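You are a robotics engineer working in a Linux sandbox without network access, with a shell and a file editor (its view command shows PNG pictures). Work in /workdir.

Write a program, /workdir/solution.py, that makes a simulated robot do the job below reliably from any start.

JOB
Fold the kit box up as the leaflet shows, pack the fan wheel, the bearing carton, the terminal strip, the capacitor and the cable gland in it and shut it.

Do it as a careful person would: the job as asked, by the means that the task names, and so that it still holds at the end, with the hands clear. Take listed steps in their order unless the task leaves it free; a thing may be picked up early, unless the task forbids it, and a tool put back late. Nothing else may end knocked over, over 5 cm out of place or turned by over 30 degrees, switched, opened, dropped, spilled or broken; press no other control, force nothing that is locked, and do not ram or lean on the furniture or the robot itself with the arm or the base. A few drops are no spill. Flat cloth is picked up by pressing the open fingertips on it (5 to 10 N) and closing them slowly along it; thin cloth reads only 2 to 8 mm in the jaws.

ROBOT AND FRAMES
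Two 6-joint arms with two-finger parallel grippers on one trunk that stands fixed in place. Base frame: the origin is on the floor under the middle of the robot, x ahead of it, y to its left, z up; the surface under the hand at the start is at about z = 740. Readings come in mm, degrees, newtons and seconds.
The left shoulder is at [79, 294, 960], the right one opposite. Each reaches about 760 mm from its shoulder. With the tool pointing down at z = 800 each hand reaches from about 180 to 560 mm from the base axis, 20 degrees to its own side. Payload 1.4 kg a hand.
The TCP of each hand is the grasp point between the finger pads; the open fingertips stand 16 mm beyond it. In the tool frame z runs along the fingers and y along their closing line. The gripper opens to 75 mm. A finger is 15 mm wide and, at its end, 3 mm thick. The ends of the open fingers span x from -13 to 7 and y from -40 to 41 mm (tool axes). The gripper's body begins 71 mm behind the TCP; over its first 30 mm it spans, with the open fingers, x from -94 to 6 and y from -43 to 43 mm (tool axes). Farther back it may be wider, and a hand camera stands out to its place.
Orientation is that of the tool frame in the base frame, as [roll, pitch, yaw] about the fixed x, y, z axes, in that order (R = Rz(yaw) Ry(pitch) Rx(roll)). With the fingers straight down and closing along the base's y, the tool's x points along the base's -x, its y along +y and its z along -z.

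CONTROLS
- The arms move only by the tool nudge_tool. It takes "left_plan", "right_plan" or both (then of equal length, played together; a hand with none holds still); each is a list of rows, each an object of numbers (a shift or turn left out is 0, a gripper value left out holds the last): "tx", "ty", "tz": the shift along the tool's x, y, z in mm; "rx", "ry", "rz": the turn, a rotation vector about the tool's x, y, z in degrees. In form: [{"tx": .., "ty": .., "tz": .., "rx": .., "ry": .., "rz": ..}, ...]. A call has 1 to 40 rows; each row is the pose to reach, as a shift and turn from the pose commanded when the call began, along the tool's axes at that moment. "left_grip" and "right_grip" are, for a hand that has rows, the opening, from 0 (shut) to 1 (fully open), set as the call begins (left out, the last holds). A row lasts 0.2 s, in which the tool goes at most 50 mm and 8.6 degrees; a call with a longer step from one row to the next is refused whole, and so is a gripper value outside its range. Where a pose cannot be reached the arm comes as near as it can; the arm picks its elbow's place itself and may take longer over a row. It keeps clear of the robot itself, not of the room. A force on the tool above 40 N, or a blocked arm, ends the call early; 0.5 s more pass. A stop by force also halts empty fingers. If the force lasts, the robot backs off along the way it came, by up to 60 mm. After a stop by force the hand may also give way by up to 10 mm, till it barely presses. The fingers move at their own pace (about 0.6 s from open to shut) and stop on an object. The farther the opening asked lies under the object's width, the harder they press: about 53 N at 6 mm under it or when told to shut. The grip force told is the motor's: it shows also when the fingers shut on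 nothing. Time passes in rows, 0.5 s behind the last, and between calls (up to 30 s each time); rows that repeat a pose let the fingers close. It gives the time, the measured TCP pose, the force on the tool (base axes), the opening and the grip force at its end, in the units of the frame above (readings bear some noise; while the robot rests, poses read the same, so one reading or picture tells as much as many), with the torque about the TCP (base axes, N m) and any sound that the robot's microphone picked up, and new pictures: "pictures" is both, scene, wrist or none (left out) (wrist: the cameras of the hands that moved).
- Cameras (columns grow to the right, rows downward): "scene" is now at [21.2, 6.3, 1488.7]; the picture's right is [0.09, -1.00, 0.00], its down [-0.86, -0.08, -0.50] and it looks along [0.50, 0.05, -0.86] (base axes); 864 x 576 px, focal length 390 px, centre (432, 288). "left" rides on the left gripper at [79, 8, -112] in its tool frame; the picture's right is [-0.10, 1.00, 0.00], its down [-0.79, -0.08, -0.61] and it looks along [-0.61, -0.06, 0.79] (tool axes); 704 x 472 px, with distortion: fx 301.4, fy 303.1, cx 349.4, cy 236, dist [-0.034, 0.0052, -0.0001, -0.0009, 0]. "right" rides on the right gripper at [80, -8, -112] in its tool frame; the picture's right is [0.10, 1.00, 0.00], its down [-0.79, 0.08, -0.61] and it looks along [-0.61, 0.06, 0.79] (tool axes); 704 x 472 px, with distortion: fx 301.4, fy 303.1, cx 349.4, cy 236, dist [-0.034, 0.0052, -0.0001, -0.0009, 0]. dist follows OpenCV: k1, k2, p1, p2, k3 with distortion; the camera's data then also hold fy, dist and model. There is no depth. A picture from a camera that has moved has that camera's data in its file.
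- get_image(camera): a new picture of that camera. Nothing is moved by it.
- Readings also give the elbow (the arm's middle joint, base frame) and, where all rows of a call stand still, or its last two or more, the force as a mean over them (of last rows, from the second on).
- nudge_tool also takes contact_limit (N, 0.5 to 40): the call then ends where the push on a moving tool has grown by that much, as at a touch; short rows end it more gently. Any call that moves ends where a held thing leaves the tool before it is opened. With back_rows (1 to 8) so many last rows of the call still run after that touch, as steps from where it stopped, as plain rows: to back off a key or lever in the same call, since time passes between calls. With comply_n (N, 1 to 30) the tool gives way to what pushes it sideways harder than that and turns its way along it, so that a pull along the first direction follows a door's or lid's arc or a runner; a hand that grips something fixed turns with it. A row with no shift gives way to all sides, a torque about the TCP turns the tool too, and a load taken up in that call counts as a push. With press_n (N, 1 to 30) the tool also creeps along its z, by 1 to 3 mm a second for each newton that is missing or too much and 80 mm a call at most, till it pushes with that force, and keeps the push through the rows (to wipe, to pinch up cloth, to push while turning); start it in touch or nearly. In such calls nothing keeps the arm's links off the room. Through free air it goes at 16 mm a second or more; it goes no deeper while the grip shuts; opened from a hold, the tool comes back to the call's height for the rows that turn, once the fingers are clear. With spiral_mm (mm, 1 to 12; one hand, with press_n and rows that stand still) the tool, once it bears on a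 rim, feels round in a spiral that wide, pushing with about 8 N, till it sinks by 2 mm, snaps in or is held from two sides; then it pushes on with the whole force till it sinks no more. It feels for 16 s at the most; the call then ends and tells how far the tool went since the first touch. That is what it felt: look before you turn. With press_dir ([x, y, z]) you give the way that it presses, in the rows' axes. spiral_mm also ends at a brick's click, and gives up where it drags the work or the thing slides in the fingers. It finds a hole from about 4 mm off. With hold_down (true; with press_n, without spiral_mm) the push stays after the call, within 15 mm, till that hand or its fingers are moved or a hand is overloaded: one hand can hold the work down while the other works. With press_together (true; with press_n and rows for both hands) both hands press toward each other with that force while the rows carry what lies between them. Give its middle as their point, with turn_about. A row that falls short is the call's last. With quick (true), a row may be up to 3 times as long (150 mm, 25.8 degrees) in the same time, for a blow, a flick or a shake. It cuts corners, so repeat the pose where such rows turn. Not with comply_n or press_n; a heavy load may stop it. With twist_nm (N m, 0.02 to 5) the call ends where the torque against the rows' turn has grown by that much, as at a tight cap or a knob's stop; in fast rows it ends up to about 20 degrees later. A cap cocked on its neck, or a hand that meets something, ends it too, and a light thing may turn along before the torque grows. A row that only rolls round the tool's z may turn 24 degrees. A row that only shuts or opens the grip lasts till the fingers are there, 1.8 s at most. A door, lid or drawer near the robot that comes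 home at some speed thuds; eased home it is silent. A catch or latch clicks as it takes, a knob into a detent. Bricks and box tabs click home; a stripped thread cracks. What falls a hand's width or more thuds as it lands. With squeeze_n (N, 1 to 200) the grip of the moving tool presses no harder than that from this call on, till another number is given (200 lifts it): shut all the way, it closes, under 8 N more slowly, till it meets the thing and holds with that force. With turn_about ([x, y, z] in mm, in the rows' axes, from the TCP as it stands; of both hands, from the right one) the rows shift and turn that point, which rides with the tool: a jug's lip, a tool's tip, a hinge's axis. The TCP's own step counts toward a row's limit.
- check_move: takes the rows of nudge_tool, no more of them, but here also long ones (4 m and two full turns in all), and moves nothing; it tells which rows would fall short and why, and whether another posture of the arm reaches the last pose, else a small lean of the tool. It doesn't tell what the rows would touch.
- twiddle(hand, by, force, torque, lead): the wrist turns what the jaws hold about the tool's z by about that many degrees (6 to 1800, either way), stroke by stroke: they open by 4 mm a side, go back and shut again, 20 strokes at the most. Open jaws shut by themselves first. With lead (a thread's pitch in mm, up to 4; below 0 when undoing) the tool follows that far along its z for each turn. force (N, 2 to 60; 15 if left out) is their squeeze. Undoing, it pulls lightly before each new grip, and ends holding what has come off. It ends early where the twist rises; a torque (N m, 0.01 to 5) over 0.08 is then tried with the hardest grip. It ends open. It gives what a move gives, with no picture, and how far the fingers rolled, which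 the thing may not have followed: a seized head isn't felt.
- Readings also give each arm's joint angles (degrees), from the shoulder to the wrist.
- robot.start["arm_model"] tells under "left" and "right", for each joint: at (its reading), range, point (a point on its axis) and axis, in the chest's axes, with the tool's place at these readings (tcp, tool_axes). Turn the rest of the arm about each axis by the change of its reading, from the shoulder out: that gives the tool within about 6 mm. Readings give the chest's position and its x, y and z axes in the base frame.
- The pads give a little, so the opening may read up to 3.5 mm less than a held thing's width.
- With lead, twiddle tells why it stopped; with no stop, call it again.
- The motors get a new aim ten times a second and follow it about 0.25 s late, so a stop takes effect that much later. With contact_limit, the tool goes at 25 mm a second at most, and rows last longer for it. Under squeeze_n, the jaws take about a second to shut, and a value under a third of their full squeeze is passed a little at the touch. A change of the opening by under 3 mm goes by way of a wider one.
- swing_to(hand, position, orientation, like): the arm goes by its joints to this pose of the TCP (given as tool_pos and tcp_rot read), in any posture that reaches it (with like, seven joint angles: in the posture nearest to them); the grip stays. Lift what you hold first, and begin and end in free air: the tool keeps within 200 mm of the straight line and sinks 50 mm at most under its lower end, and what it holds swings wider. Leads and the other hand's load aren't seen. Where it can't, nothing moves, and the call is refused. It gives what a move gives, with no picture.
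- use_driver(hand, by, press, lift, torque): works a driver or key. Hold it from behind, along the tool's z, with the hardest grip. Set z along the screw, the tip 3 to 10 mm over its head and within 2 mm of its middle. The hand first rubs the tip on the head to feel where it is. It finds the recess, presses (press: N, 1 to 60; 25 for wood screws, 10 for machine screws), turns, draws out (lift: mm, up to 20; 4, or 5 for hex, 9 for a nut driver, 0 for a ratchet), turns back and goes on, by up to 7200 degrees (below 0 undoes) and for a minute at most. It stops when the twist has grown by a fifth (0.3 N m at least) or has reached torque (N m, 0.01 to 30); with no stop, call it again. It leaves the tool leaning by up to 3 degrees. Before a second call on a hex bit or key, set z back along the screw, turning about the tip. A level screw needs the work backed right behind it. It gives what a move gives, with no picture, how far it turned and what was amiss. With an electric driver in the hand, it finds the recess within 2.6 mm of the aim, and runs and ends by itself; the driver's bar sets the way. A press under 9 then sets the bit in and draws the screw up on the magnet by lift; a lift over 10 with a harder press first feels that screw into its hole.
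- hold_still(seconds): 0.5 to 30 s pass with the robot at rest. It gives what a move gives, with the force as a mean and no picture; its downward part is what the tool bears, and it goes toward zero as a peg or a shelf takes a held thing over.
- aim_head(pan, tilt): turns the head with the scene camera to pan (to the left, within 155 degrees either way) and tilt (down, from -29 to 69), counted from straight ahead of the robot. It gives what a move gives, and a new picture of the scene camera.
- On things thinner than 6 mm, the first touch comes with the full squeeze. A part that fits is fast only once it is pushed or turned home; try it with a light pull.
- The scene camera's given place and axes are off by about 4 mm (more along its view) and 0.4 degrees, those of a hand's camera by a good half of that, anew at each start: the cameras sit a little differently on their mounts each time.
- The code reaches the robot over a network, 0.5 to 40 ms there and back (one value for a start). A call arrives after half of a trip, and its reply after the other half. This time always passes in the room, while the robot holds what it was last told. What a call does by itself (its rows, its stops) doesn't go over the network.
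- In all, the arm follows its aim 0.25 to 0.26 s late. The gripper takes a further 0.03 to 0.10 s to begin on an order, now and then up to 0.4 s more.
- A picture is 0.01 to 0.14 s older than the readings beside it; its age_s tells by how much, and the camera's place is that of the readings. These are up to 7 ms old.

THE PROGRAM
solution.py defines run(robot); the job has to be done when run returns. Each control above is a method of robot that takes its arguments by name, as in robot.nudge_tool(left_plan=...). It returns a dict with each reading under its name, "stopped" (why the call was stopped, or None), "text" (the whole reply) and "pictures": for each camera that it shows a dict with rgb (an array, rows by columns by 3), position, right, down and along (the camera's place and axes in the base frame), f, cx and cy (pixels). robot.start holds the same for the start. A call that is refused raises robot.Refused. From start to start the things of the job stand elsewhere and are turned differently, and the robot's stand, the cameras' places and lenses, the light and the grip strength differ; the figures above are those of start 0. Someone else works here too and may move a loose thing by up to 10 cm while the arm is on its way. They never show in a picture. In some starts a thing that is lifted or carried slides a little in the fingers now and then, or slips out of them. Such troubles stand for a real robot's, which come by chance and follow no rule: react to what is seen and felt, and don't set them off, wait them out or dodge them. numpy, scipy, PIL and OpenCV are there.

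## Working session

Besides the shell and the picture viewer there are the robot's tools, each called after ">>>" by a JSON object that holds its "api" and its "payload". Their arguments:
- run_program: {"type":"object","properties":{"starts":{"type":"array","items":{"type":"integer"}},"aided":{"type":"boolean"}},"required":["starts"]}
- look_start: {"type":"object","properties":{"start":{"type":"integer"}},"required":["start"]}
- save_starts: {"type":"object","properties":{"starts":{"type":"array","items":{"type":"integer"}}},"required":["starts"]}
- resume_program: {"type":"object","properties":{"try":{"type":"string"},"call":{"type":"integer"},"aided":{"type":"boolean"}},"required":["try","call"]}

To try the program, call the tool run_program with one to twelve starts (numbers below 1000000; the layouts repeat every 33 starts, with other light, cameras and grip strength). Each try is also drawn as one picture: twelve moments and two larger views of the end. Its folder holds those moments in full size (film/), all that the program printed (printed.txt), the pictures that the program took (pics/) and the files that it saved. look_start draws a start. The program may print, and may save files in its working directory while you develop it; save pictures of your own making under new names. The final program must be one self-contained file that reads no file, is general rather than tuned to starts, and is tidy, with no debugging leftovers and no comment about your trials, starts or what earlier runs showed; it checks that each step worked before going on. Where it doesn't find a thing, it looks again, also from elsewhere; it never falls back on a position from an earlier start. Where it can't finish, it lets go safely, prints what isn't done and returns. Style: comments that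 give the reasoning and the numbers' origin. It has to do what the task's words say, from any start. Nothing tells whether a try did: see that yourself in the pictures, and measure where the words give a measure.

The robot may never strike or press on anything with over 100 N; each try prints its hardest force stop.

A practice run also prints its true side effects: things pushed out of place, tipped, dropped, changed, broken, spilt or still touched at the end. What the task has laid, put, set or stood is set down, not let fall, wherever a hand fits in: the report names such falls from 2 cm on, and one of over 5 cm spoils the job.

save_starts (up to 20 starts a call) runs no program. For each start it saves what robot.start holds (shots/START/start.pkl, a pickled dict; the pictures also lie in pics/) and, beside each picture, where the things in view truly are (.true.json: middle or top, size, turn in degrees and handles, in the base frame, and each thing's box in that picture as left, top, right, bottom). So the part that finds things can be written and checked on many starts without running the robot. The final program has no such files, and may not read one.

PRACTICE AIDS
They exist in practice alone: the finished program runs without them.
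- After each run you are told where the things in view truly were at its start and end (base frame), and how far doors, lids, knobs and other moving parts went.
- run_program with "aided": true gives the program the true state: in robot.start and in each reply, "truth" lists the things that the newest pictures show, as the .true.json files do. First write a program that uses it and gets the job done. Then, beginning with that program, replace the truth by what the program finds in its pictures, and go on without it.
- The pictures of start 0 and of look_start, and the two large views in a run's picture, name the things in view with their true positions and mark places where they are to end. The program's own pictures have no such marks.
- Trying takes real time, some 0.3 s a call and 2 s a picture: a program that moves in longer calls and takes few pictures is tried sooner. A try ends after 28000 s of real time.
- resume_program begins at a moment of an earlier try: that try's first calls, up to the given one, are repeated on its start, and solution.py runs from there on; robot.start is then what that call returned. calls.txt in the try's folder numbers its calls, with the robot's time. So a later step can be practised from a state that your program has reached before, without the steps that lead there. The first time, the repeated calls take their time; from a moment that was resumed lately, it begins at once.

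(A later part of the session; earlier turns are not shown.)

```bash
cd /workdir; cat src/j_job.py
```

```text
# ---------------------------------------------------------------------------------- the job

# Where the box stands for each stage (x, y, heading), so that both hands reach what they fold.
SIDES_AT, FRONT_AT = (370, -5, 0), (375, -15, -90)
PACK_AT, SHUT_AT = (345, 5, 0), (375, -20, -90)
POSE = ["x", "y", "heading"]
TRAY = {"front wall": 89.5, "wall top": 80, "inner wall": 99, "left side": 89, "right side": 89,
        "left front ear": 89.5, "right front ear": 89.5}        # as the locked tabs hold them
SHUT = {"back wall": 88, "lid": 95, "flap": 84, "left wing": 88, "right wing": 88}
AJAR = {"back wall": 50, "lid": 40, "flap": 55, "left wing": 86, "right wing": 86}  # sprung open
STOWAGE = (-48, -102), (63, 102)            # the floor (u, v) that the flap and wings leave free
CARRY, OVER_WALL = 33, 60                   # a part's foot just clears the others, or the wall
PLATE_EDGE = np.mgrid[170:171, -420:421:12, 830:861:15].reshape(3, -1).T    # the robot's own front


def over_part(place, facing, lean, floor=0):
    """Grasp in the base frame, with the fingertips 5 mm above what the part stands on."""
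    side = np.array([cos(facing), sin(facing), 0])
    tip = np.r_[place[:2], TABLE_Z + floor + 5 + 7 * sin(abs(lean))] - 6 * sin(lean) * side
    return pointing(tip, -side * sin(lean) - UP * cos(lean), side)


class Job:
    """What is known of the box and the parts, and the steps of the work with their checks."""

    def __init__(self, robot):
        self.rig, self.parts = Rig(robot), kit_parts()
        self.left, self.right = self.rig.left, self.rig.right
        self.box = self.station = self.table = self.view = self.gaze = None
        self.locked = self.lid_home = False

    # ------------------------------------------------------------------------------ looking

    def believe(self, box):
        self.box, self.rig.frame, self.rig.obstacles = box, box.frame, box.skin()

    def fitted(self, box, scans):
        """The box fitted to the latest picture: its place, then the creases named in each scan."""
        view, fits = self.view, []
        # The search widens till the edges agree: as expected, moved, or turned any way.
        for turns in (None, np.arange(-24, 25, 4), np.arange(-180, 180, 5)):
            guess = box if turns is None else match_outline(box, view, turns)
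            guess = refine_box(guess, view, POSE)
            for ranges in scans:
                guess = scan_creases(guess, view, ranges)
            loose = [name for name in CREASES
                     if abs(guess[name]) > 3 and not (self.locked and name in TRAY)]
            guess = refine_box(guess, view, POSE + loose, (4, 3, 2, 2))
            fits.append((Edges(guess, view).score(), guess))
            if agreement(guess, view) > (0.85 if turns is None else 0.62):
                break
        return max(fits, key=lambda fit: fit[0])[1]

    def observe(self, expected=None, *scans):
        """Brings the box up to date.  A right fit agrees by 0.7 or more, a wrong one by 0.3."""
        box = self.box.but(expected or {})
        self.rig.obstacles = np.concatenate([self.box.skin(), box.skin()])
        for aside in (0, -20, 20):
            self.view = self.rig.look(self.gaze + [aside, 0])
            guess = self.fitted(box, scans)
            if agreement(guess, self.view) > 0.45:
                self.believe(guess)
                return
        raise Trouble("the box is not to be seen")

    def find_blank(self):
        for self.gaze in np.array([(0, 58), (0, 50), (-12, 64), (12, 58)]):
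            self.view = self.rig.look(self.gaze)
            box = match_outline(Box().at(400, 0, 0), self.view, np.arange(-180, 180, 4))
            self.box = refine_box(box, self.view, POSE)
            if agreement(self.box, self.view) > 0.6:
                self.rig.camera_error = scene_camera_error(self.box, self.view)
                self.observe()
                self.table = Table(self.view, self.box)
                return
        raise Trouble("the blank is not to be seen")

    def calibrate(self, hand):
        """Calibrates on the blank, and again if somebody has moved it meanwhile."""
        for _ in range(3):
            before, agreed = self.box, True
            try:
                calibrate(hand, before)
            except Trouble:
                agreed = False
            self.observe()
            if agreed and abs(six_of(inverse(before.frame) @ self.box.frame)).max() < 1.5:
                return
        raise Trouble(f"the {hand.name} arm cannot be calibrated")

    # ------------------------------------------------------------------------------ trying

    def let_go(self):
        """Takes the load off, opens the fingers and lifts the hands clear of the box."""
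        low = [hand for hand in self.rig.hands.values()
               if (self.rig.frame @ hand.now)[2, 3] < TABLE_Z + 200]
        for hand in low:
            with suppress(Trouble):
                hand.turn_joints(Aim(hand.now))
            opening = min(hand.jaw + 14, JAW)
            for _ in range(3):                  # a stop by force also halts the fingers
                with suppress(Trouble):
                    hand.go(hand.aim, grip=opening, squeeze=200)
                    break
        barred = []
        for hand in low:
            # Backing out along the fingers frees them from whatever they straddle.
            backed = hand.aim.moved(pose(place=-45 * hand.aim.frame[:3, 2]))
            try:
                hand.go(hand.eased(backed), hand.eased(backed.raised(55)), speed=100)
            except Trouble:
                barred.append(hand)
        for hand in barred:                     # the other arm is now out of its way
            with suppress(Trouble):
                hand.go(hand.eased(hand.aim.raised(80)), speed=100)

    def achieve(self, what, done, action, review, tries=3, passable=None):
        """Does an action and reviews the result till it is done, or at the last passable."""
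        for _ in range(tries):
            if done():
                return
            try:
                action()
            except Trouble as trouble:
                print(f"{what}: {trouble}; looking again")
                self.let_go()
            review()
        if not (passable or done)():
            raise Trouble(f"{what} did not work")

    # ------------------------------------------------------------------------------ moving the box

    def clear_of_leaflet(self, box):
        spare = self.table.spare(np.concatenate(box.outlines()))
        return box.but({"x": box["x"] + min(spare - 10, 0)})

    def stand(self, x, y, heading):
        """The box at about that place, drawn back or aside as far as the leaflet demands."""
        options = [self.clear_of_leaflet(self.box.at(x, y + aside, heading + turn))
                   for aside in (0, -25, 25, -50) for turn in (0, -8, 8)]
        return min(options, key=lambda box: x - box["x"] + 0.3 * abs(box["y"] - y)
                   + 0.8 * abs(box["heading"] - heading))

    def ear_stand(self, hand, box):
        """The box, or a better stand if the hand would meet the robot's body at its front ear."""
        def root(box):
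            return apply(box.frame, [-BACK, hand.side * SIDEWAYS, 0])[0]

        def cost(box):
            return 2 * max(290 - root(box), 0) + abs(box["heading"]) + 0.2 * abs(box["y"])

        others = [self.clear_of_leaflet(box.at(SIDES_AT[0], y * hand.side, turn * hand.side))
                  for y in (-80, 0, 70, 135) for turn in (0, -10, -22)]
        return box if root(box) > 265 else min(others, key=cost)

    def route(self, start, goal):
        """Poses from one to the other.  A half turn takes the lid by the right, which is free."""
        turn = wrap(goal["heading"] - start["heading"])
        turn += 360 * (turn < -150)
        places = np.linspace([start[key] for key in POSE],
                             [goal["x"], goal["y"], start["heading"] + turn], 13)
        return [start] + [self.clear_of_leaflet(start.at(*place)) for place in places[1:]]

    def place_box(self, x, y, heading):
        self.station = self.stand(x, y, heading)
        self.move_box()

    def move_box(self, slack=1):
        """Brings the box to its station, if it is farther off than the hands' reach allows for."""
        goal, expected = self.station, {}

        def there():
            off = abs(six_of(inverse(goal.frame) @ self.box.frame))
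            return np.hypot(*off[:2]) < 17 * slack and off[5] < 7 * slack

        def slide():
            route = self.route(self.box, goal)
            route = [box for box in route if abs(box["heading"] - route[0]["heading"]) <= 100]
            expected.update({key: route[-1][key] for key in POSE})
            if self.locked:
                carry_box(self.right, route)
            else:
                slide_box(self.rig, route)
            self.box = route[-1]
            if self.locked:                     # the squeeze lets the tabs ride up in their slots
                self.observe()
                seat_tabs(self.left)

        self.achieve("moving the box", there, slide, lambda: self.observe(expected), tries=5)

    # ------------------------------------------------------------------------------ the parts

    def locate(self, part):
        """Finds a part with the scene camera, or else with a hand's camera over each side."""
        if part.find(self.view, self.table.wide):
            return
        for y in (330, -330, 130, -130):
            hand = self.left if y > 0 else self.right
            for x in (300, 420):
                aim = pointing([x, y, TABLE_Z + 190], [0.2, 0, -1], -U)
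                hand.swing(aim.moved(inverse(self.rig.frame)))
                hand.go(hand.aim, grip=JAW)
                if part.find(hand.look(), self.table.wide):
                    return
            hand.park()
        raise Trouble(f"the {part.name} is not to be seen")

    def review(self, part):
        self.observe()
        self.locate(part)

    def inside(self, part):
        u, v, _ = apply(inverse(self.box.frame), [*part.place, TABLE_Z])
        return abs(u) < BACK and abs(v) < SIDEWAYS

    def grasps(self, part, crosswise):
        """Each hand, facing and lean that reaches the part and the gap it leaves, easiest first."""
        options, floor = [], CARD * self.inside(part)
        things = np.concatenate([self.box.skin()]
                                + [other.skin() for other in self.parts if other is not part])
        things = things[things[:, 2] > TABLE_Z + 2 * CARD * self.inside(part)]
        step = 30 if part.round else 90 if crosswise or part.size[0] == part.size[1] else 180
        for hand, facing in product(self.rig.hands.values(), part.yaw + np.arange(0, 360, step)):
            askew = abs(wrap(facing - bearing(*(hand.arm.points[0][:2] - part.place))))
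            cost = 0.1 * askew + part.width(facing) - 0.2 * hand.side * part.place[1]
            # Leaning more than 42 degrees, the camera would meet the table.
            for lean in (0, 10, 20, 28, 35, 42, -15, -28):
                if askew > 108 or cost > 300:
                    break
                aim = over_part(part.place, facing, lean, floor)
                if (clearance(aim, JAW, PLATE_EDGE) > 11
                        and min(hand.arm.room(aim.raised(z).frame) for z in (0, 45)) > 2):
                    gap = min(clearance(aim, part.width(facing) + 20, things), 14)
                    options.append((cost + abs(lean) - 4 * gap, hand, facing, lean, gap))
                    cost += 200                 # a second lean is only for want of better
        if not options:
            raise Trouble(f"the {part.name} is out of reach")
        return [option[1:] for option in sorted(options, key=lambda option: option[0])]

    def take(self, part, crosswise):
        """Grips the part by the easiest grasp that the robot allows; returns hand and lean."""
        self.rig.frame = np.eye(4)
        for hand, facing, lean, gap in self.grasps(part, crosswise):
            aim = over_part(part.place, facing, lean, CARD * self.inside(part))
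            with suppress(Refusal):
                hand.other.park()
                hand.swing(hand.eased(aim.raised(90)))
                if len(hand.feasible([aim.raised(45), aim])) == 2:
                    break
        else:
            raise Trouble(f"the {part.name} is out of reach")
        width = part.width(facing)
        hand.go(aim.raised(45), speed=150, grip=min(width + np.clip(14 + gap, 8, 28), JAW),
                squeeze=200)
        hand.go(aim, speed=70)
        hand.go(aim, grip=0, squeeze=30)
        if not 10 < hand.jaw < 1.45 * width:
            raise Trouble(f"the {part.name} is not in the fingers")
        return hand, lean

    @staticmethod
    def set_down(part, hand, way, aim, opening):
        """Carries the part along a way, lowers it till it bears on something and lets go."""
        try:
            lifted = hand.aim.raised(CARRY)
            hand.go(lifted, hand.midway(lifted, way[0]), *way, speed=130, turn=8)
            hand.go(aim.raised(10), speed=80)
            hand.go(aim.raised(-1).pushing(-2.5 * UP), speed=20)
        finally:
            part.place = hand.now[:2, 3]        # also where to look for it if it has slipped out
        if hand.jaw < 8:
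            raise Trouble(f"the {part.name} has slipped out")
        hand.go(Aim(hand.now), grip=min(hand.jaw + opening, JAW), squeeze=200)
        hand.go(*(hand.eased(hand.aim.raised(z)) for z in (60, 140)), speed=150)

    def working_area(self):
        """The map's cells that the box and the hands will sweep while it is folded."""
        flat, turned = self.stand(*SIDES_AT), self.stand(*FRONT_AT)
        boxes = self.route(self.box, flat)
        for hand in self.rig.hands.values():
            boxes += self.route(self.ear_stand(hand, flat), turned)
        area = paint([cell_of(outline) for box in boxes for outline in box.outlines()]) > 0
        return area | (map_distance([flat["x"], flat["y"]]) < 190)

    def free_spot(self, part, room, shoulder, lean):
        """The nearest place for a part that is clear, on the table and within easy reach."""
        span = map_distance(shoulder)
        # Each need that a cell falls short of counts against it, the table's edge above all.
        needs = [(20, part.radius + 15 - distance_to(~self.table.top)),
                 (4, part.radius + 32 - room), (4, 250 - MAP_X),
                 (4, span - 425 - 4 * min(lean, 0)), (4, 260 + 4 * max(lean, 0) - span),
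                 (0.1, map_distance(part.place))]
        needs += [(5, part.radius + other.radius + 40 - map_distance(other.place))
                  for other in self.parts if other is not part]
        best = sum(weight * np.maximum(need, 0) for weight, need in needs).argmin()
        return np.array([MAP_X.flat[best], MAP_Y.flat[best]])

    def set_aside(self, part, room):
        """Moves a part that is in the way, or that only a leaning hand reaches, to a free spot."""
        def clear():
            return room[tuple(np.round(cell_of(part.place)).astype(int))] > part.radius + 18

        def settled():
            return clear() and abs(self.grasps(part, True)[0][2]) < 20

        def move():
            hand, lean = self.take(part, True)
            shoulder = hand.arm.points[0][:2]
            spot = self.free_spot(part, room, shoulder, lean)
            aim = over_part(spot, bearing(*(shoulder - spot)), lean)
            self.set_down(part, hand, [aim.raised(CARRY)], aim, 22)

        self.achieve(f"setting the {part.name} aside", settled, move, lambda: self.review(part),
                     tries=5, passable=clear)

    def make_room(self):
        for part in self.parts:
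            self.locate(part)
        room = distance_to(self.working_area())
        # The outer ones first, which frees their places for the others.
        for part in sorted(self.parts, key=lambda part: -abs(part.place[1])):
            self.set_aside(part, room)

    def footprint(self, part):
        """The least and the greatest u and v of a part."""
        corners = apply(inverse(self.box.frame), part.corners(part.place, part.yaw, [0]))[:, :2]
        return corners.min(0), corners.max(0)

    def free_berth(self, part):
        """The part's berth, moved as far as the parts in the box make it needful."""
        spots = np.mgrid[-30:45:2, -84:85:2].reshape(2, -1).T
        half = part.size[1::-1] / 2
        low, high = np.array(STOWAGE)
        gap = np.minimum(spots - half - low, high - half - spots).min(1)
        for other in self.parts:
            if other is not part and self.inside(other):
                low, high = self.footprint(other)
                apart = np.maximum(low - spots, spots - high) - half - [8, 0]   # 8 for a finger
                gap = np.minimum(gap, apart.max(1))
        cost = np.linalg.norm(spots - part.berth, axis=1) + 20 * np.maximum(6 - gap, 0)
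        return spots[cost.argmin()]

    def packed(self, part):
        low, high = self.footprint(part)
        return (low > STOWAGE[0]).all() and (high < STOWAGE[1]).all()

    def pack(self, part):
        def move():
            hand, lean = self.take(part, False)
            frame, facing = self.box.frame, self.box["heading"] + 90 * hand.side
            berth = over_part(apply(frame, [*self.free_berth(part), 0]), facing, lean, CARD)
            way = [berth.raised(CARRY)]
            if not self.inside(part):
                u, v, _ = apply(inverse(frame), [*part.place, TABLE_Z])
                corner, gate = (over_part(apply(frame, [15, np.sign(v) * wide, 0]), facing, lean)
                                for wide in (SIDEWAYS + 125, SIDEWAYS + 55))
                # It stays low till it is beside the box, so that it has not far to fall, and
                # from behind it comes round a corner, so that the hand's body misses the lid.
                way = [hand.eased(corner.raised(CARRY))] * int(u > 15) + [
                    gate.raised(CARRY), gate.raised(OVER_WALL), berth.raised(OVER_WALL - CARD)]
            self.set_down(part, hand, way, berth, 9)

        self.locate(part)
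        self.achieve(f"packing the {part.name}", lambda: self.packed(part), move,
                     lambda: self.review(part), tries=6)

    def check_packing(self):
        """A part may have pushed another one about, so all are looked at once more."""
        for part in self.parts:
            self.pack(part)

    # ------------------------------------------------------------------------------ the folds

    def fold(self, what, done, action, review, **options):
        """As `achieve`, but a box that has been pushed off its station is first brought back."""
        def attempt():
            self.move_box(slack=2)
            action()

        self.achieve(what, done, attempt, review, **options)

    def side(self, hand):
        name = f"{hand.name} side"
        expected = {name: 88, f"{hand.name} front ear": -12, f"{hand.name} back ear": -12}
        self.fold(f"folding the {name}", lambda: self.box[name] > 72,
                  lambda: fold_side(hand, self.box[name]),
                  lambda: self.observe(expected, {name: np.arange(0, 125, 6)}))

    def ears(self, hand):
        names = {-1: f"{hand.name} front ear", 1: f"{hand.name} back ear"}
        scans = [{name: np.arange(-20, 125, 6)} for name in names.values()]

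        def unfolded():
            return [end for end, name in names.items() if self.box[name] < 64]

        self.station = self.ear_stand(hand, self.box)
        self.move_box()
        self.fold(f"folding the {hand.name} ears", lambda: not unfolded(),
                  lambda: fold_ears(hand, unfolded()),
                  lambda: self.observe(dict.fromkeys(names.values(), 84), *scans))

    def upright(self, hand):
        name = f"{hand.name} side"
        self.fold(f"straightening the {name}", lambda: self.box[name] > 83,
                  lambda: straighten_side(hand, self.box[name]),
                  lambda: self.observe({}, {name: np.arange(60, 110, 4)}),
                  tries=1, passable=lambda: self.box[name] > 70)

    def first_bend(self, holder, end, name):
        self.fold(f"bending the {name}", lambda: self.box[name] > 13,
                  lambda: tip_over_wall(holder, end),
                  lambda: self.observe({name: 18}, {name: np.arange(0, 50, 3)}),
                  tries=4, passable=lambda: self.box[name] > 9)

    def front(self):
        names = "front wall", "wall top", "inner wall"
        sprung = [dict(zip(names, np.c_[list(angles)])) for angles in (
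            (20, 0, 0), (45, 5, 5), (45, 40, 40), (70, 40, 40), (70, 63, 80), (86, 63, 80))]
        # Locked, the three creases make 268 degrees; a wall that has sprung out again has 230.
        self.fold("rolling the front wall", lambda: sum(self.box[name] for name in names) > 255,
                  lambda: roll_front(self.left), lambda: self.observe(TRAY, *sprung),
                  passable=lambda: self.rig.clicks >= 2)
        self.box, self.locked = self.box.but(TRAY), True

    def observe_lid(self, expected, *scans):
        """As `observe`, after a search over the two creases that carry the lid."""
        self.observe(expected, {"back wall": np.arange(10, 70, 7), "lid": np.arange(0, 65, 7)},
                     *scans)

    def lid(self):
        self.fold("raising the lid", lambda: Lid.of(self.box).slope > 58,
                  lambda: raise_lid(self.right, self.box),
                  lambda: self.observe_lid({"back wall": 44, "lid": 31}))

    def wing(self, hand):
        name = f"{hand.name} wing"
        # Below 80 degrees a wing may land on the side wall instead of inside it.
        self.fold(f"folding the {name}", lambda: self.box[name] > 80,
                  lambda: fold_wing(hand, self.box),
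                  lambda: self.observe_lid({name: 86}, {name: np.arange(0, 115, 6)}),
                  passable=lambda: self.box[name] > 72)

    def flap(self):
        self.fold("folding the flap", lambda: self.box["flap"] > 45,
                  lambda: fold_flap(self.right, self.box),
                  lambda: self.observe_lid({"flap": 60}, {"flap": np.arange(0, 100, 6)}))

    def lid_down(self):
        return Lid.of(self.box).slope > 150

    def observe_shut(self):
        """Only the flap's friction holds the lid, so it is either down or wide open."""
        self.rig.obstacles = np.concatenate([self.box.but(state).skin() for state in (SHUT, AJAR)])
        self.view = self.rig.look(self.gaze)
        shut = self.fitted(self.box.but(SHUT), [{"lid": np.arange(72, 97, 4)}])
        if print_shows(shut, self.view):
            self.believe(shut)
        else:
            self.box = self.box.but(AJAR)
            self.observe_lid({}, {"flap": np.arange(36, 100, 9)})

    def shut(self):
        def close():
            front, back = Across(self.left, (-68, 0), -U), Across(self.right, (68, 0), U)
            lower_lid(front, back, Lid.of(self.box))
            tuck_flap(front, back, depths.pop(0))

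        depths = [21, 24, 27, 21, 18]           # the flap goes in from 16 to about 30
        self.fold("shutting the lid", self.lid_down, close, self.observe_shut, tries=len(depths))

    def press_home(self):
        """The picture tells the slope of a lowered lid only to 7 degrees, so it is also felt."""
        def press():
            self.lid_home = press_lid(self.left)
            seat_tabs(self.left)

        self.achieve("pressing the lid home", lambda: self.lid_home and self.lid_down(), press,
                     self.observe_shut)

    def steps(self):
        """The work in the leaflet's order."""
        left, right = self.left, self.right
        return [
            ("find the blank", self.find_blank),
            ("calibrate the left arm", self.calibrate, left),
            ("calibrate the right arm", self.calibrate, right),
            ("make room", self.make_room),
            ("lay the blank straight", self.place_box, *SIDES_AT),
            ("fold up the left side", self.side, left),
            ("fold up the right side", self.side, right),
            ("fold in the left ears", self.ears, left),
            ("fold in the right ears", self.ears, right),
            ("straighten the left side", self.upright, left),
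            ("straighten the right side", self.upright, right),
            ("turn the front wall to the left hand", self.place_box, *FRONT_AT),
            ("bend the front wall", self.first_bend, left, -1, "front wall"),
            ("roll the front wall over", self.front),
            ("bend the back wall", self.first_bend, right, 1, "back wall"),
            ("turn the box back", self.place_box, *PACK_AT),
            ("raise the back wall and the lid", self.lid),
            ("fold in the left wing", self.wing, left),
            ("fold in the right wing", self.wing, right),
            ("fold the flap", self.flap),
            *((f"pack the {part.name}", self.pack, part) for part in self.parts),
            ("check the packing", self.check_packing),
            ("turn the lid to the right hand", self.place_box, *SHUT_AT),
            ("shut the lid", self.shut),
            ("press the lid home", self.press_home),
        ]
```

```bash
cd /workdir; cat src/h_lid.py
```

```text
# ---------------------------------------------------------------------------------- the lid

class Lid:
    """The lid in the box frame, from the back wall's angle and the lid's own slope."""

    def __init__(self, back, slope):
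        self.back, self.slope = back, slope
        self.hinge = np.array([BACK + WALL * cos(back), 0, CARD / 2 + WALL * sin(back)])
        self.up = np.array([cos(slope), 0, sin(slope)])
        self.inward = np.array([-sin(slope), 0, cos(slope)])

    @classmethod
    def of(cls, box):
        return cls(box["back wall"], box["back wall"] + box["lid"])

    def towards(self, back, slope, share):
        return Lid(self.back + share * (back - self.back), self.slope + share * (slope - self.slope))

    def wing(self, side, angle, slant, along, tilt=0, clear=0):
        """Pinches a wing `along` mm from the hinge, the fingers `slant` degrees off its crease.

        With a `tilt` the jaws stand that much farther round than the wing, and bend it as they
        shut.  `clear` draws the hand back along its fingers.
        """
        out = side * cos(angle) * V + sin(angle) * self.inward
        place = self.hinge + 107 * side * V + along * self.up + 20 * out
        behind = cos(slant) * self.up + sin(slant) * out
        aim = pointing(place + clear * behind, -behind, cos(slant) * out - sin(slant) * self.up)
        return aim.moved(about(place, side * tilt * self.up))

    def flap(self, side, angle, tilt=0, clear=0):
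        out = cos(angle) * self.up + sin(angle) * self.inward
        place = self.hinge + LID * self.up + 66 * side * V + 14 * out
        return pointing(place + clear * out, -out, side * V).moved(about(place, -tilt * V))


def pinch(hand, aim, clear, jaw):
    """Slips the open fingers over a panel's edge and shuts them; `aim` takes the clearance."""
    hand.swing(aim(clear).raised(max(0, 70 - aim(clear).frame[2, 3])))
    hand.go(aim(clear), speed=120, grip=jaw)
    hand.go(aim(0), speed=80)
    hand.go(aim(0), grip=0, squeeze=200)
    if hand.jaw < 1:
        raise Trouble("there is no card between the fingers")


def unpinch(hand, aim):
    """Lets go of the lid where it rests by itself, and takes both hands away."""
    hand.go(aim(0), speed=80, turn=7)
    hand.go(aim(0), grip=30)
    hand.go(aim(60), speed=120)
    hand.park()
    hand.other.rise(100)


def raise_lid(hand, box):
    """Lifts lid and back wall by a wing, and then bends the crease between them."""
    lid, angle = Lid.of(box), box[f"{hand.name} wing"]
    tilt = max(28 - angle, 0)

    def held(back, slope, force=(0, 0, 0), clear=0):
        return Lid(back, slope).wing(hand.side, 26, 80, 62, clear=clear).pushing(force)

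    hold_down(hand.other, (-20, 45 * hand.side), -25 * UP, 30)
    pinch(hand, lambda clear: lid.wing(hand.side, angle, 80, 62, tilt, clear), 42, 40)
    path = [lid.towards(90, 90, share) for share in np.linspace(0.2, 1, 5)]
    hand.go(*(held(on.back, on.slope, on.slope / 36 * on.inward + 2 * on.up) for on in path),
            speed=80, turn=7)
    hand.rig.wait(8)
    hand.go(held(60, 90, -2 * UP), held(27, 92, -6 * UP), speed=80, turn=7)
    hand.rig.wait(8)
    unpinch(hand, lambda clear: held(44, 76, clear=clear))


def fold_wing(hand, box):
    """Pinches the wing on this hand's side and twists it inward about its crease."""
    lid, angle, raised = Lid.of(box), box[f"{hand.name} wing"], Lid(57, 97)
    tilt = max(25 - angle, 0)

    def held(on, angle, tilt=0, clear=0):
        return on.wing(hand.side, angle, 38, 82, tilt, clear)

    hold_down(hand.other, (-22, -64 * hand.side), -25 * UP, 0, lean=32, twist=-10)
    pinch(hand, lambda clear: held(lid, angle, tilt, clear), 55, 50)
    # The wrist turns far enough only while the lid is drawn upright.
    way = [held(lid.towards(raised.back, raised.slope, share),
                angle + tilt + share * (100 - angle - tilt)) for share in np.linspace(0, 1, 7)[1:]]
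    way += [held(raised, a) for a in (110, 120, 130, 137, 143.5, 150)]
    hand.go(*hand.feasible(way) or way, speed=80, turn=7)
    hand.rig.wait(8)
    hand.go(*(held(raised, a) for a in (137, 123, 110)), speed=80, turn=7)
    unpinch(hand, lambda clear: held(Lid(lid.back, lid.slope + 2), 88, clear=clear))


def fold_flap(hand, box):
    lid, angle = Lid.of(box), box["flap"]
    tilt = max(42 - angle, 0)
    hold_down(hand.other, (-25, -62 * hand.side), -25 * UP, 12)
    pinch(hand, lambda clear: lid.flap(hand.side, angle, tilt, clear), 45, 50)
    hand.go(*(lid.towards(38, 62, share).flap(hand.side, angle + tilt + share * (108 - angle - tilt))
              for share in np.linspace(0, 1, 7)[1:]), speed=80, turn=7)
    hand.rig.wait(8)
    hand.go(Lid(40, 70).flap(hand.side, 85), speed=80, turn=7)
    unpinch(hand, lambda clear: lid.flap(hand.side, 60, clear=clear))


def carry_box(hand, route):
    """Takes the box by its double front wall and slides it along a route of poses."""
    side = hand.side * V
    grasp = pointing([-63, 0, 24], -side * sin(14) - UP * cos(14), side)
    hand.reach(grasp, 90, grip=36)
    hand.go(grasp, grip=0, squeeze=200)
    if hand.jaw < 5:
        raise Trouble("the front wall is not between the fingers")
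    hand.go(*(grasp.raised(1).moved(inverse(route[0].frame) @ box.frame) for box in route),
            speed=80, turn=6)
    hand.go(hand.aim, grip=34)
    hand.go(hand.aim.moved(pose(place=-60 * hand.aim.frame[:3, 2])), speed=120)


FORK = 60                                   # the opening of the hand behind the box


def lower_lid(front, back, lid):
    """One hand stands before the box as a stop.  The other comes from behind with open fingers:
    the lower pushes the back wall up, and the upper brings the lid down till the wings are in."""
    def stop(force):
        return front.aim(1, 28, -45, (-force, 0))

    def fork(out, z, lean, inward, down=0):
        return back.aim(out, z, lean, (-inward, -down), FORK)

    front.hand.swing(front.aim(14, 90, -45))
    front.hand.go(front.aim(12, 28, -45), stop(0), speed=80, grip=0)
    back.hand.swing(fork(125, 70, -70, 0))
    low = min(33, lid.hinge[2] + 7)             # higher up it would fold the lid and not the wall
    back.hand.go(fork(110, low + 2, -72, 0), speed=100, grip=FORK)
    front.hand.rig.move({front.hand: [stop(1), stop(4), stop(7)],
                         back.hand: [fork(45, low, -72, 1), fork(15, 33, -72, 4), fork(0, 35, -72, 7)]},
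                        speed=50)
    front.hand.rig.move({front.hand: [stop(7), stop(5), stop(3)],
                         back.hand: [fork(0, 35, -55, 7, 1), fork(0, 35, -45, 5, 3),
                                     fork(0, 35, -36, 3, 4)]})
    if back.hand.now[2, 3] > back.hand.aim.frame[2, 3] + 7:
        raise Trouble("the lid does not come down")


def on_lid(front, slope, lean, out, jaw, inward=0, down=0):
    """The front hand's inner finger on the lid at this slope, and the outer one that far out."""
    run = BACK + 68 + out - jaw * cos(lean)
    z = WALL + CARD + run * sin(slope) / cos(slope) - jaw * sin(lean)
    return front.aim(out, z, -lean, (-inward, -down), jaw, 0)


def tuck_flap(front, back, depth):
    """With one finger on the lid and the other on the flap, the front hand pushes the flap to
    `depth` mm behind the front wall's face and then down, while the other hand backs the box."""
    def backing(inward, down=0):
        return back.aim(0, 35, -40, (-inward, -down), FORK)

    def both(fronts, backs, **options):
        front.hand.rig.move({front.hand: fronts, back.hand: backs}, **options)

    def steer(*stages):
        """The arm yields 4 mm to a newton, so each stage's miss corrects the next one's force."""
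        for stage in stages:
            both([on_lid(front, *stage, *load)], [backing(load[0])], grip=stage[3])
            miss = (on_lid(front, *stage).frame - front.hand.now)[[0, 2], 3]
            load[:] = np.clip(load + miss * [0.22, -0.35], 0, 9)

    # The back wall as it is felt is surer than as it was seen.
    felt = np.clip(back.finger(1)[0] + 1, -15, 15) * U
    front.point, back.point = front.point + felt, back.point + felt
    both([front.aim(30, 35, -40), front.aim(35, 120, -15)], [backing(0, 3)], speed=100)
    both([on_lid(front, 46, 0, 0, 56), on_lid(front, 32, 0, 12, 56, 0, 1),
          on_lid(front, 24, 4, 17, 56, 0, 1.5)], [backing(0, 3), backing(0, 1), backing(0)], grip=56)
    # The flap's edge clears the wall while the lid is steeper than 19 degrees, and the fingertip
    # must be 15 mm in by then.  The hand turns down with the lid, so that neither finger slides.
    load = np.array([2.5, 1.5])
    steer((25, 9, 0, 50), (25, 14, -12, 44), (24, 17, -depth, 40), (24, 17, -depth, 40),
          (22, 19, -depth, 40))
    load[1] += 1
    steer((16, 24, 2 - depth, 40), (11, 27, 3 - depth, 40), (11, 27, 3 - depth, 40))
    out, z = front.finger(-1)
    tucked = bearing(BACK + 68 + out, z - WALL - CARD) < 14.5   # on the wall's top it is 17
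    if tucked:
        # The wall now holds the flap.  The finger lets go, or its friction would hold the lid up.
        both([on_lid(front, 10, 10, -13, 40, 2, 6.5)], [backing(2)], turn=8)
        both([on_lid(front, 9, 3, 18, 70, 0, 7)], [backing(0)], grip=70, turn=8, speed=100)
        both([on_lid(front, 0, 0, 18, 70, 0, 13)], [backing(0)])
    both([on_lid(front, 3 if tucked else 24, 0, 18, 70), on_lid(front, 46, 0, 18, 70)],
         [backing(0), back.aim(25, 60, -40, jaw=FORK)], grip=70, push=5, speed=80)


def press_lid(hand):
    """Presses on the lid near its edge, and tells whether it was felt to be right down."""
    plane = Across(hand, (-38, 0), -U)
    hand.reach(plane.aim(0, 72), 100, grip=0)
    hand.go(plane.aim(0, 52, 0, (0, -2)), plane.aim(0, 45, 0, (0, -12)))
    hand.rig.wait(5)
    height = hand.now[2, 3]
    hand.rise()
    return height < 47                          # a shut lid is felt at 42, one on the rim at 50


def print_shows(box, view):
    """Whether the blue band on the lid's outside lies where it does on a shut box."""
    band = np.mgrid[30:51:4, -70:71:4, 49:50].reshape(3, -1).T
    warm = view.sample(view.warm, view.project(apply(box.frame, band)))
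    return np.median(warm) < 0.13               # the band has -0.05, an open box 0.3 or more
```

```bash
cd /workdir; cat src/d_arm.py
```

```text
# ---------------------------------------------------------------------------------- the arms

FINGERTIPS = pose(place=(0, 0, 16))         # the program's tool frame, seen from the TCP
JAW = 75.0
JOINTS = [0, 1, 3, 4, 5, 6]                 # the third of the seven readings never moves
STIFFNESS = np.array([80, 80, 80, 10, 10, 10.0])    # N m / rad, from presses on the table
ELBOW_UP = np.array([20, 20, 90, 70, 90, 0.0])      # where the search for joint angles begins


class Aim:
    """Where the fingertips are to be, and the force and torque (N mm) they are to exert there."""

    def __init__(self, frame, force=(0, 0, 0), torque=(0, 0, 0)):
        self.frame, self.load = frame, np.array([force, torque], float)

    def moved(self, motion):
        return Aim(motion @ self.frame, *self.load @ motion[:3, :3].T)

    def pushing(self, force):
        return Aim(self.frame, force)

    def raised(self, height):
        return Aim(shifted(self.frame, height * UP))

    def at_height(self, height):
        return self.raised(height - self.frame[2, 3])

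    def towards(self, other, share):
        return Aim(between(self.frame, other.frame, share),
                   *(self.load + share * (other.load - self.load)))


def pointing(place, fingers, camera_side, force=(0, 0, 0), torque=(0, 0, 0)):
    """Aim with the fingers along one direction and the hand's camera towards another."""
    z = unit(fingers)
    x = unit(camera_side - z * (z @ camera_side))
    return Aim(pose(np.c_[x, np.cross(z, x), z], place), force, torque)


def clearance(aim, jaw, points):
    """The least distance from the hand at an aim to any of the points; below 0 within it."""
    inner = jaw / 2
    blocks = np.array([[(-13, inner, -25), (7, inner + 7, 0)],              # fingertip
                       [(-25, inner, -87), (7, inner + 16, -25)],           # finger
                       [(-94, 0, -220), (6, 43, -87)],                      # body
                       [(0, 0, -155), (100, 28, -108)]])                    # camera
    local = apply(inverse(aim.frame), points)
    local[:, 1] = abs(local[:, 1])
    outside = np.maximum(blocks[:, None, 0] - local, local - blocks[:, None, 1])
    return (np.linalg.norm(np.maximum(outside, 0), axis=2) + np.minimum(outside.max(2), 0)).min()


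class Arm:
    """The robot's own model of an arm, and how the real arm differs from it.

    The errors are: six joint zeros, the sag of four joints under the hand's weight, the arm's
    foot as the scene camera would place it, and the seat of the hand's camera.
    """

    USUAL = np.r_[np.zeros(6), 0.1, 0, 0.45, 0.45, 0, 0, 0, 0, -0.3, np.zeros(7)]
    SPREAD = np.r_[1, 1, 1, 2.5, 2.5, 2.5, 0.1, 0.1, 0.2, 0.2,
                   20, 20, 10, 0.3, 0.3, 0.8, 3, 3, 3, 0.3, 0.3, 0.3]

    def __init__(self, model, chest):
        self.zero, self.limits = np.array(model["at"])[JOINTS], np.array(model["range"])[JOINTS]
        self.points = np.array(model["point"])[JOINTS] + chest
        self.axes = np.array([unit(axis) for axis in np.array(model["axis"])[JOINTS]])
        self.twists = np.zeros((6, 4, 4))
        self.twists[:, :3, :3] = np.cross(np.eye(3), self.axes[:, None])
        self.twists[:, :3, 3] = np.cross(self.points, self.axes)
        axes = Rotation.from_matrix(np.transpose(model["tool_axes"])).as_matrix()
        self.tool = pose(axes, np.add(model["tcp"], chest)) @ FINGERTIPS
        self.errors = self.USUAL.copy()

    def forward(self, angles):
        """The fingertips' pose as the robot reckons it, and the joints' points and axes."""
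        turn = (angles - self.zero)[:, None, None]
        links = np.eye(4) + sin(turn) * self.twists + (1 - cos(turn)) * self.twists @ self.twists
        for i in range(1, 6):
            links[i] = links[i - 1] @ links[i]
        points = np.einsum("nij,nj->ni", links[:, :3, :3], self.points) + links[:, :3, 3]
        return links[5] @ self.tool, points, np.einsum("nij,nj->ni", links[:, :3, :3], self.axes)

    def true_pose(self, angles, errors=None):
        errors = self.errors if errors is None else errors
        frame, points, axes = self.forward(angles)
        weight_at = apply(frame, [0, 0, -106])
        lever = -np.cross(axes, weight_at - points)[1:5, 2] / 100
        bent = angles + errors[:6] + np.r_[0, errors[6:10] * lever, 0]
        foot = about([420, 0, TABLE_Z], errors[13:16])
        return shifted(foot, errors[10:13]) @ self.forward(bent)[0]

    def solve(self, goal, angles=ELBOW_UP, true=True):
        """Joint readings at which the fingertips are at the goal, and by how much they miss."""
        for _ in range(30):
            frame, points, axes = self.forward(angles)
            reached = self.true_pose(angles) if true else frame
            miss = np.r_[(goal - reached)[:3, 3], 3.5 * turn_of(goal @ inverse(reached))]
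            if np.linalg.norm(miss) < 0.1:
                break
            slopes = np.c_[np.radians(np.cross(axes, frame[:3, 3] - points)), 3.5 * axes].T
            step = np.linalg.solve(slopes.T @ slopes + 0.02 * np.eye(6), slopes.T @ miss)
            before = angles
            angles = np.clip(angles + step * min(1, 30 / abs(step).max()), *self.limits.T)
            if abs(angles - before).max() < 0.002 * np.linalg.norm(miss):   # held up by a limit
                break
        return angles, np.linalg.norm(miss)

    def room(self, goal):
        """Degrees left to the nearest joint limit or the stretched elbow; below 0 out of reach."""
        angles, miss = self.solve(goal)
        if miss > 1:
            return -miss
        return min((angles - self.limits[:, 0]).min(), (self.limits[:, 1] - angles).min(),
                   angles[2] - 20)

    def yielding(self, angles, load):
        """How far each joint's command must lie ahead for the fingertips to exert a load."""
        frame, points, axes = self.forward(angles)
        torques = np.cross(axes, frame[:3, 3] - points) @ load[0] + axes @ load[1]
        return np.degrees(torques / 1000 / STIFFNESS)


class Hand:
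    """One hand.  Its aims are given in the rig's work frame, which is mostly that of the box."""

    def __init__(self, rig, name, start):
        self.rig, self.name, self.side = rig, name, SIDE[name]
        self.arm = Arm(start["arm_model"][name], start["chest position"])
        self.mount = inverse(self.read_pose) @ camera_pose(start["pictures"][name])
        self.resync()

    def reading(self, key):
        return self.rig.readings[f"{self.name}_{key}"]

    @property
    def other(self):
        return self.rig.hands[OTHER[self.name]]

    @property
    def jaw(self):
        return self.reading("grip_width")

    @property
    def read_pose(self):
        matrix = Rotation.from_euler("xyz", self.reading("tcp_rot"), degrees=True).as_matrix()
        return pose(matrix, self.reading("tool_pos")) @ FINGERTIPS

    @property
    def angles(self):
        """The joint readings, made finer with the pose reading."""
        return self.arm.solve(self.read_pose, np.array(self.reading("joint angles"))[JOINTS],
                              true=False)[0]

    @property
    def now(self):
        """Where the fingertips truly are, in the work frame."""
        return inverse(self.rig.frame) @ self.arm.true_pose(self.angles)

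    @property
    def aim(self):
        return self.goal.moved(inverse(self.rig.frame))

    def camera(self, angles, errors=None):
        errors = self.arm.errors if errors is None else errors
        return self.arm.true_pose(angles, errors) @ small_pose(errors[16:]) @ self.mount

    def resync(self):
        """Takes the arm as it stands for what was commanded."""
        self.posture, self.command = self.angles, self.read_pose
        self.goal = Aim(self.arm.true_pose(self.posture))

    def command_for(self, goal, posture):
        """The posture at a goal in the base frame, and the pose to command so as to rest there."""
        posture, miss = self.arm.solve(goal.frame, posture)
        if miss > 25:
            raise Trouble(f"the {self.name} hand cannot reach")
        ahead = posture + self.arm.yielding(posture, goal.load)
        return posture, self.arm.forward(np.clip(ahead, *(self.arm.limits + [1, -1]).T))[0]

    def go(self, *aims, **options):
        self.rig.move({self: aims}, **options)

    def row(self, command):
        """A pose to command as a row of a plan."""
        step = six_of(FINGERTIPS @ inverse(self.command) @ command @ inverse(FINGERTIPS))
        return dict(zip(("tx", "ty", "tz", "rx", "ry", "rz"), step.tolist()))

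    def feasible(self, aims):
        """The aims before the first at which the arm would meet the other arm or the trunk."""
        posture, plan = self.posture, []
        for aim in aims:
            posture, command = self.command_for(aim.moved(self.rig.frame), posture)
            plan.append(self.row(command))
        reply = self.rig.robot.check_move(**{f"{self.name}_plan": plan})
        short = re.search(r"fall short: row (\d+)", reply["text"])
        return aims[:int(short[1]) - 1] if short else aims

    def leeway(self, *aims):
        """How near the hand comes to the box as the joints turn evenly from aim to aim."""
        postures = [self.arm.solve(self.rig.frame @ aim.frame)[0] for aim in aims]
        way = np.linspace(postures, postures[1:] + postures[-1:], 12).reshape(-1, 6)
        return min(clearance(Aim(self.arm.true_pose(angles)), self.jaw, self.rig.obstacles)
                   for angles in way)

    def swing(self, aim):
        """Goes to an aim through free air, setting out or arriving higher if the box is between."""
        start, aim = Aim(self.aim.frame), Aim(aim.frame)
        wanted, ways = min(self.leeway(start), self.leeway(aim), 20) - 3, []
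        for rise, drop in sorted(50 * np.mgrid[:4, :4].reshape(2, -1).T, key=sum):
            high = [self.eased(end.raised(z)) if z else end
                    for end, z in ((start, rise), (aim, drop))]
            if all(self.arm.room(self.rig.frame @ end.frame) > 0
                   for end, z in zip(high, (rise, drop)) if z):
                ways.append((self.leeway(start, *high, aim), high))
                if ways[-1][0] >= wanted:
                    break
        first, last = max(ways, key=lambda way: way[0])[1]
        if first is not start:
            self.go(first, speed=150)
        self.turn_joints(last)
        if last is not aim:
            self.go(aim, speed=150)

    def turn_joints(self, aim):
        goal = Aim(self.rig.frame @ aim.frame)
        posture, command = self.command_for(goal, ELBOW_UP)
        tcp = command @ inverse(FINGERTIPS)
        self.rig.call("swing_to", hand=self.name, position=tcp[:3, 3].tolist(),
                      orientation=Rotation.from_matrix(tcp[:3, :3]).as_euler("xyz", True).tolist(),
                      like=np.insert(posture, 2, 0).tolist())
        self.goal, self.posture, self.command = goal, posture, command

    def eased(self, aim):
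        """The aim, leaning towards the shoulder as far as the arm's reach demands."""
        place = aim.frame[:3, 3]
        for lean in range(0, 33, 4):
            leaning = about(place, lean * np.cross(UP, self.towards_shoulder(place))) @ aim.frame
            if self.arm.room(self.rig.frame @ leaning) > 2:
                return Aim(leaning, *aim.load)
        return aim

    def midway(self, *ends):
        """Halfway between two aims, turned the way round that the wrist's range allows."""
        frames = [self.rig.frame @ end.frame for end in ends]
        turned = self.arm.true_pose(np.mean([self.arm.solve(frame)[0] for frame in frames], 0))
        middle = pose(turned[:3, :3], np.mean(frames, 0)[:3, 3])
        return self.eased(Aim(inverse(self.rig.frame) @ middle))

    def reach(self, aim, height, **options):
        """Swings to a height above an aim and comes straight down to it."""
        self.swing(self.eased(aim.at_height(height)))
        self.go(aim.pushing((0, 0, 0)), speed=150, **options)

    def rise(self, height=95):
        """Takes the load off and goes straight up."""
        start = Aim(self.aim.frame)
        self.go(start, speed=60, push=8)
        self.go(self.eased(start.at_height(height)), speed=150)

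    def towards_shoulder(self, place):
        """The level direction from a point of the work frame to the arm's shoulder."""
        shoulder = apply(inverse(self.rig.frame), self.arm.points[0])
        return unit(np.r_[shoulder[:2] - place[:2], 0])

    @property
    def outward(self):
        """The axis of the work frame that points most nearly to this hand's own side."""
        own = self.side * self.rig.frame[1, :3]
        return np.round(own / abs(own).max() * 0.5001)

    def park(self):
        """To its own side, out of the scene camera's way."""
        aim = pointing([300, 480 * self.side, 964], -UP, -U)
        if np.linalg.norm(self.goal.frame - aim.frame) > 1:
            self.swing(aim.moved(inverse(self.rig.frame)))

    def look(self):
        self.rig.call("nudge_tool", pictures="wrist", **{f"{self.name}_plan": [{}]})
        return View(self.rig.readings["pictures"][self.name], self.camera(self.angles))


class Rig:
    """The robot, its latest readings and its two hands."""

    def __init__(self, robot):
        self.robot, self.readings, self.frame = robot, dict(robot.start), np.eye(4)
        self.hands = {name: Hand(self, name, robot.start) for name in HANDS}
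        self.left, self.right = self.hands.values()
        self.camera_error, self.gaze, self.clicks = np.eye(4), None, 0
        self.obstacles = np.array([[400, 0, TABLE_Z]])

    def call(self, control, **arguments):
        try:
            reply = getattr(self.robot, control)(**arguments)
        except self.robot.Refused as refusal:
            trouble = Refusal(f"{control} was refused: {refusal}")
        else:
            self.readings.update(reply)
            self.clicks += reply["text"].count("click")
            reason = reply.get("stopped") or next((k for k in reply if "out of reach" in k), None)
            trouble = reason and Trouble(reason)
        if trouble:
            for hand in self.hands.values():
                if f"{hand.name}_plan" in arguments or arguments.get("hand") == hand.name:
                    hand.resync()
            raise trouble

    def move(self, paths, speed=40, turn=5, push=3, grip=None, squeeze=None):
        """Takes the hands through their aims, in step with each other.

        A row goes as far as `speed` (mm/s) allows, turns by `turn` degrees and changes the force
        by `push` newtons at the most.  `grip` is an opening in mm for the first hand.
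        """
        legs = max(map(len, paths.values()))
        paths = {hand: [hand.goal] + [aims[min(i, len(aims) - 1)].moved(self.frame)
                                      for i in range(legs)] for hand, aims in paths.items()}
        commands = {hand: [hand.command] for hand in paths}
        postures, ends = {hand: hand.posture for hand in paths}, {}
        for leg in range(legs):
            count = 1
            for a, b in (path[leg:leg + 2] for path in paths.values()):
                count = max(count, np.linalg.norm((b.frame - a.frame)[:3, 3]) / (0.2 * speed),
                            np.linalg.norm(turn_of(inverse(a.frame) @ b.frame)) / turn,
                            np.linalg.norm((b.load - a.load) * [[1], [0.012]]) / push)
            for share in np.linspace(0, 1, int(np.ceil(count - 1e-6)) + 1)[1:]:
                for hand, path in paths.items():
                    postures[hand], ends[hand] = hand.command_for(
                        path[leg].towards(path[leg + 1], share), postures[hand])
                self.add_rows(commands, ends)
        options = {} if squeeze is None else {"squeeze_n": squeeze}
        if grip is not None:
            options[f"{next(iter(paths)).name}_grip"] = grip / JAW
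        for first in range(1, len(next(iter(commands.values()))), 40):
            for hand, poses in commands.items():
                poses = poses[first:first + 40]
                options[f"{hand.name}_plan"] = [hand.row(command) for command in poses]
                hand.command, hand.posture, hand.goal = poses[-1], postures[hand], paths[hand][-1]
            self.call("nudge_tool", **options)

    @staticmethod
    def add_rows(commands, ends):
        """Adds one row for each hand, or more where one would pass the robot's 50 mm or 8.6 degrees."""
        steps = [six_of(inverse(commands[hand][-1]) @ end) for hand, end in ends.items()]
        count = 1 + int(max(max(np.linalg.norm(s[:3]) / 46, np.linalg.norm(s[3:]) / 8.4)
                            for s in steps))
        for hand, end in ends.items():
            commands[hand] += [between(commands[hand][-1], end, (i + 1) / count) for i in range(count)]

    def wait(self, seconds):
        self.call("hold_still", seconds=seconds)

    def park(self):
        with suppress(Trouble):             # the right arm may bar the left one's way
            self.left.park()
        self.right.park()
        self.left.park()

    def look(self, gaze):
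        """A picture of the scene camera at a pan and tilt, with both hands out of its way."""
        self.park()
        if self.gaze == tuple(gaze):
            self.call("get_image", camera="scene")
        else:
            self.call("aim_head", pan=float(gaze[0]), tilt=float(gaze[1]))
            self.gaze = tuple(gaze)
        picture = self.readings["pictures"]["scene"]
        return View(picture, camera_pose(picture) @ self.camera_error)
```

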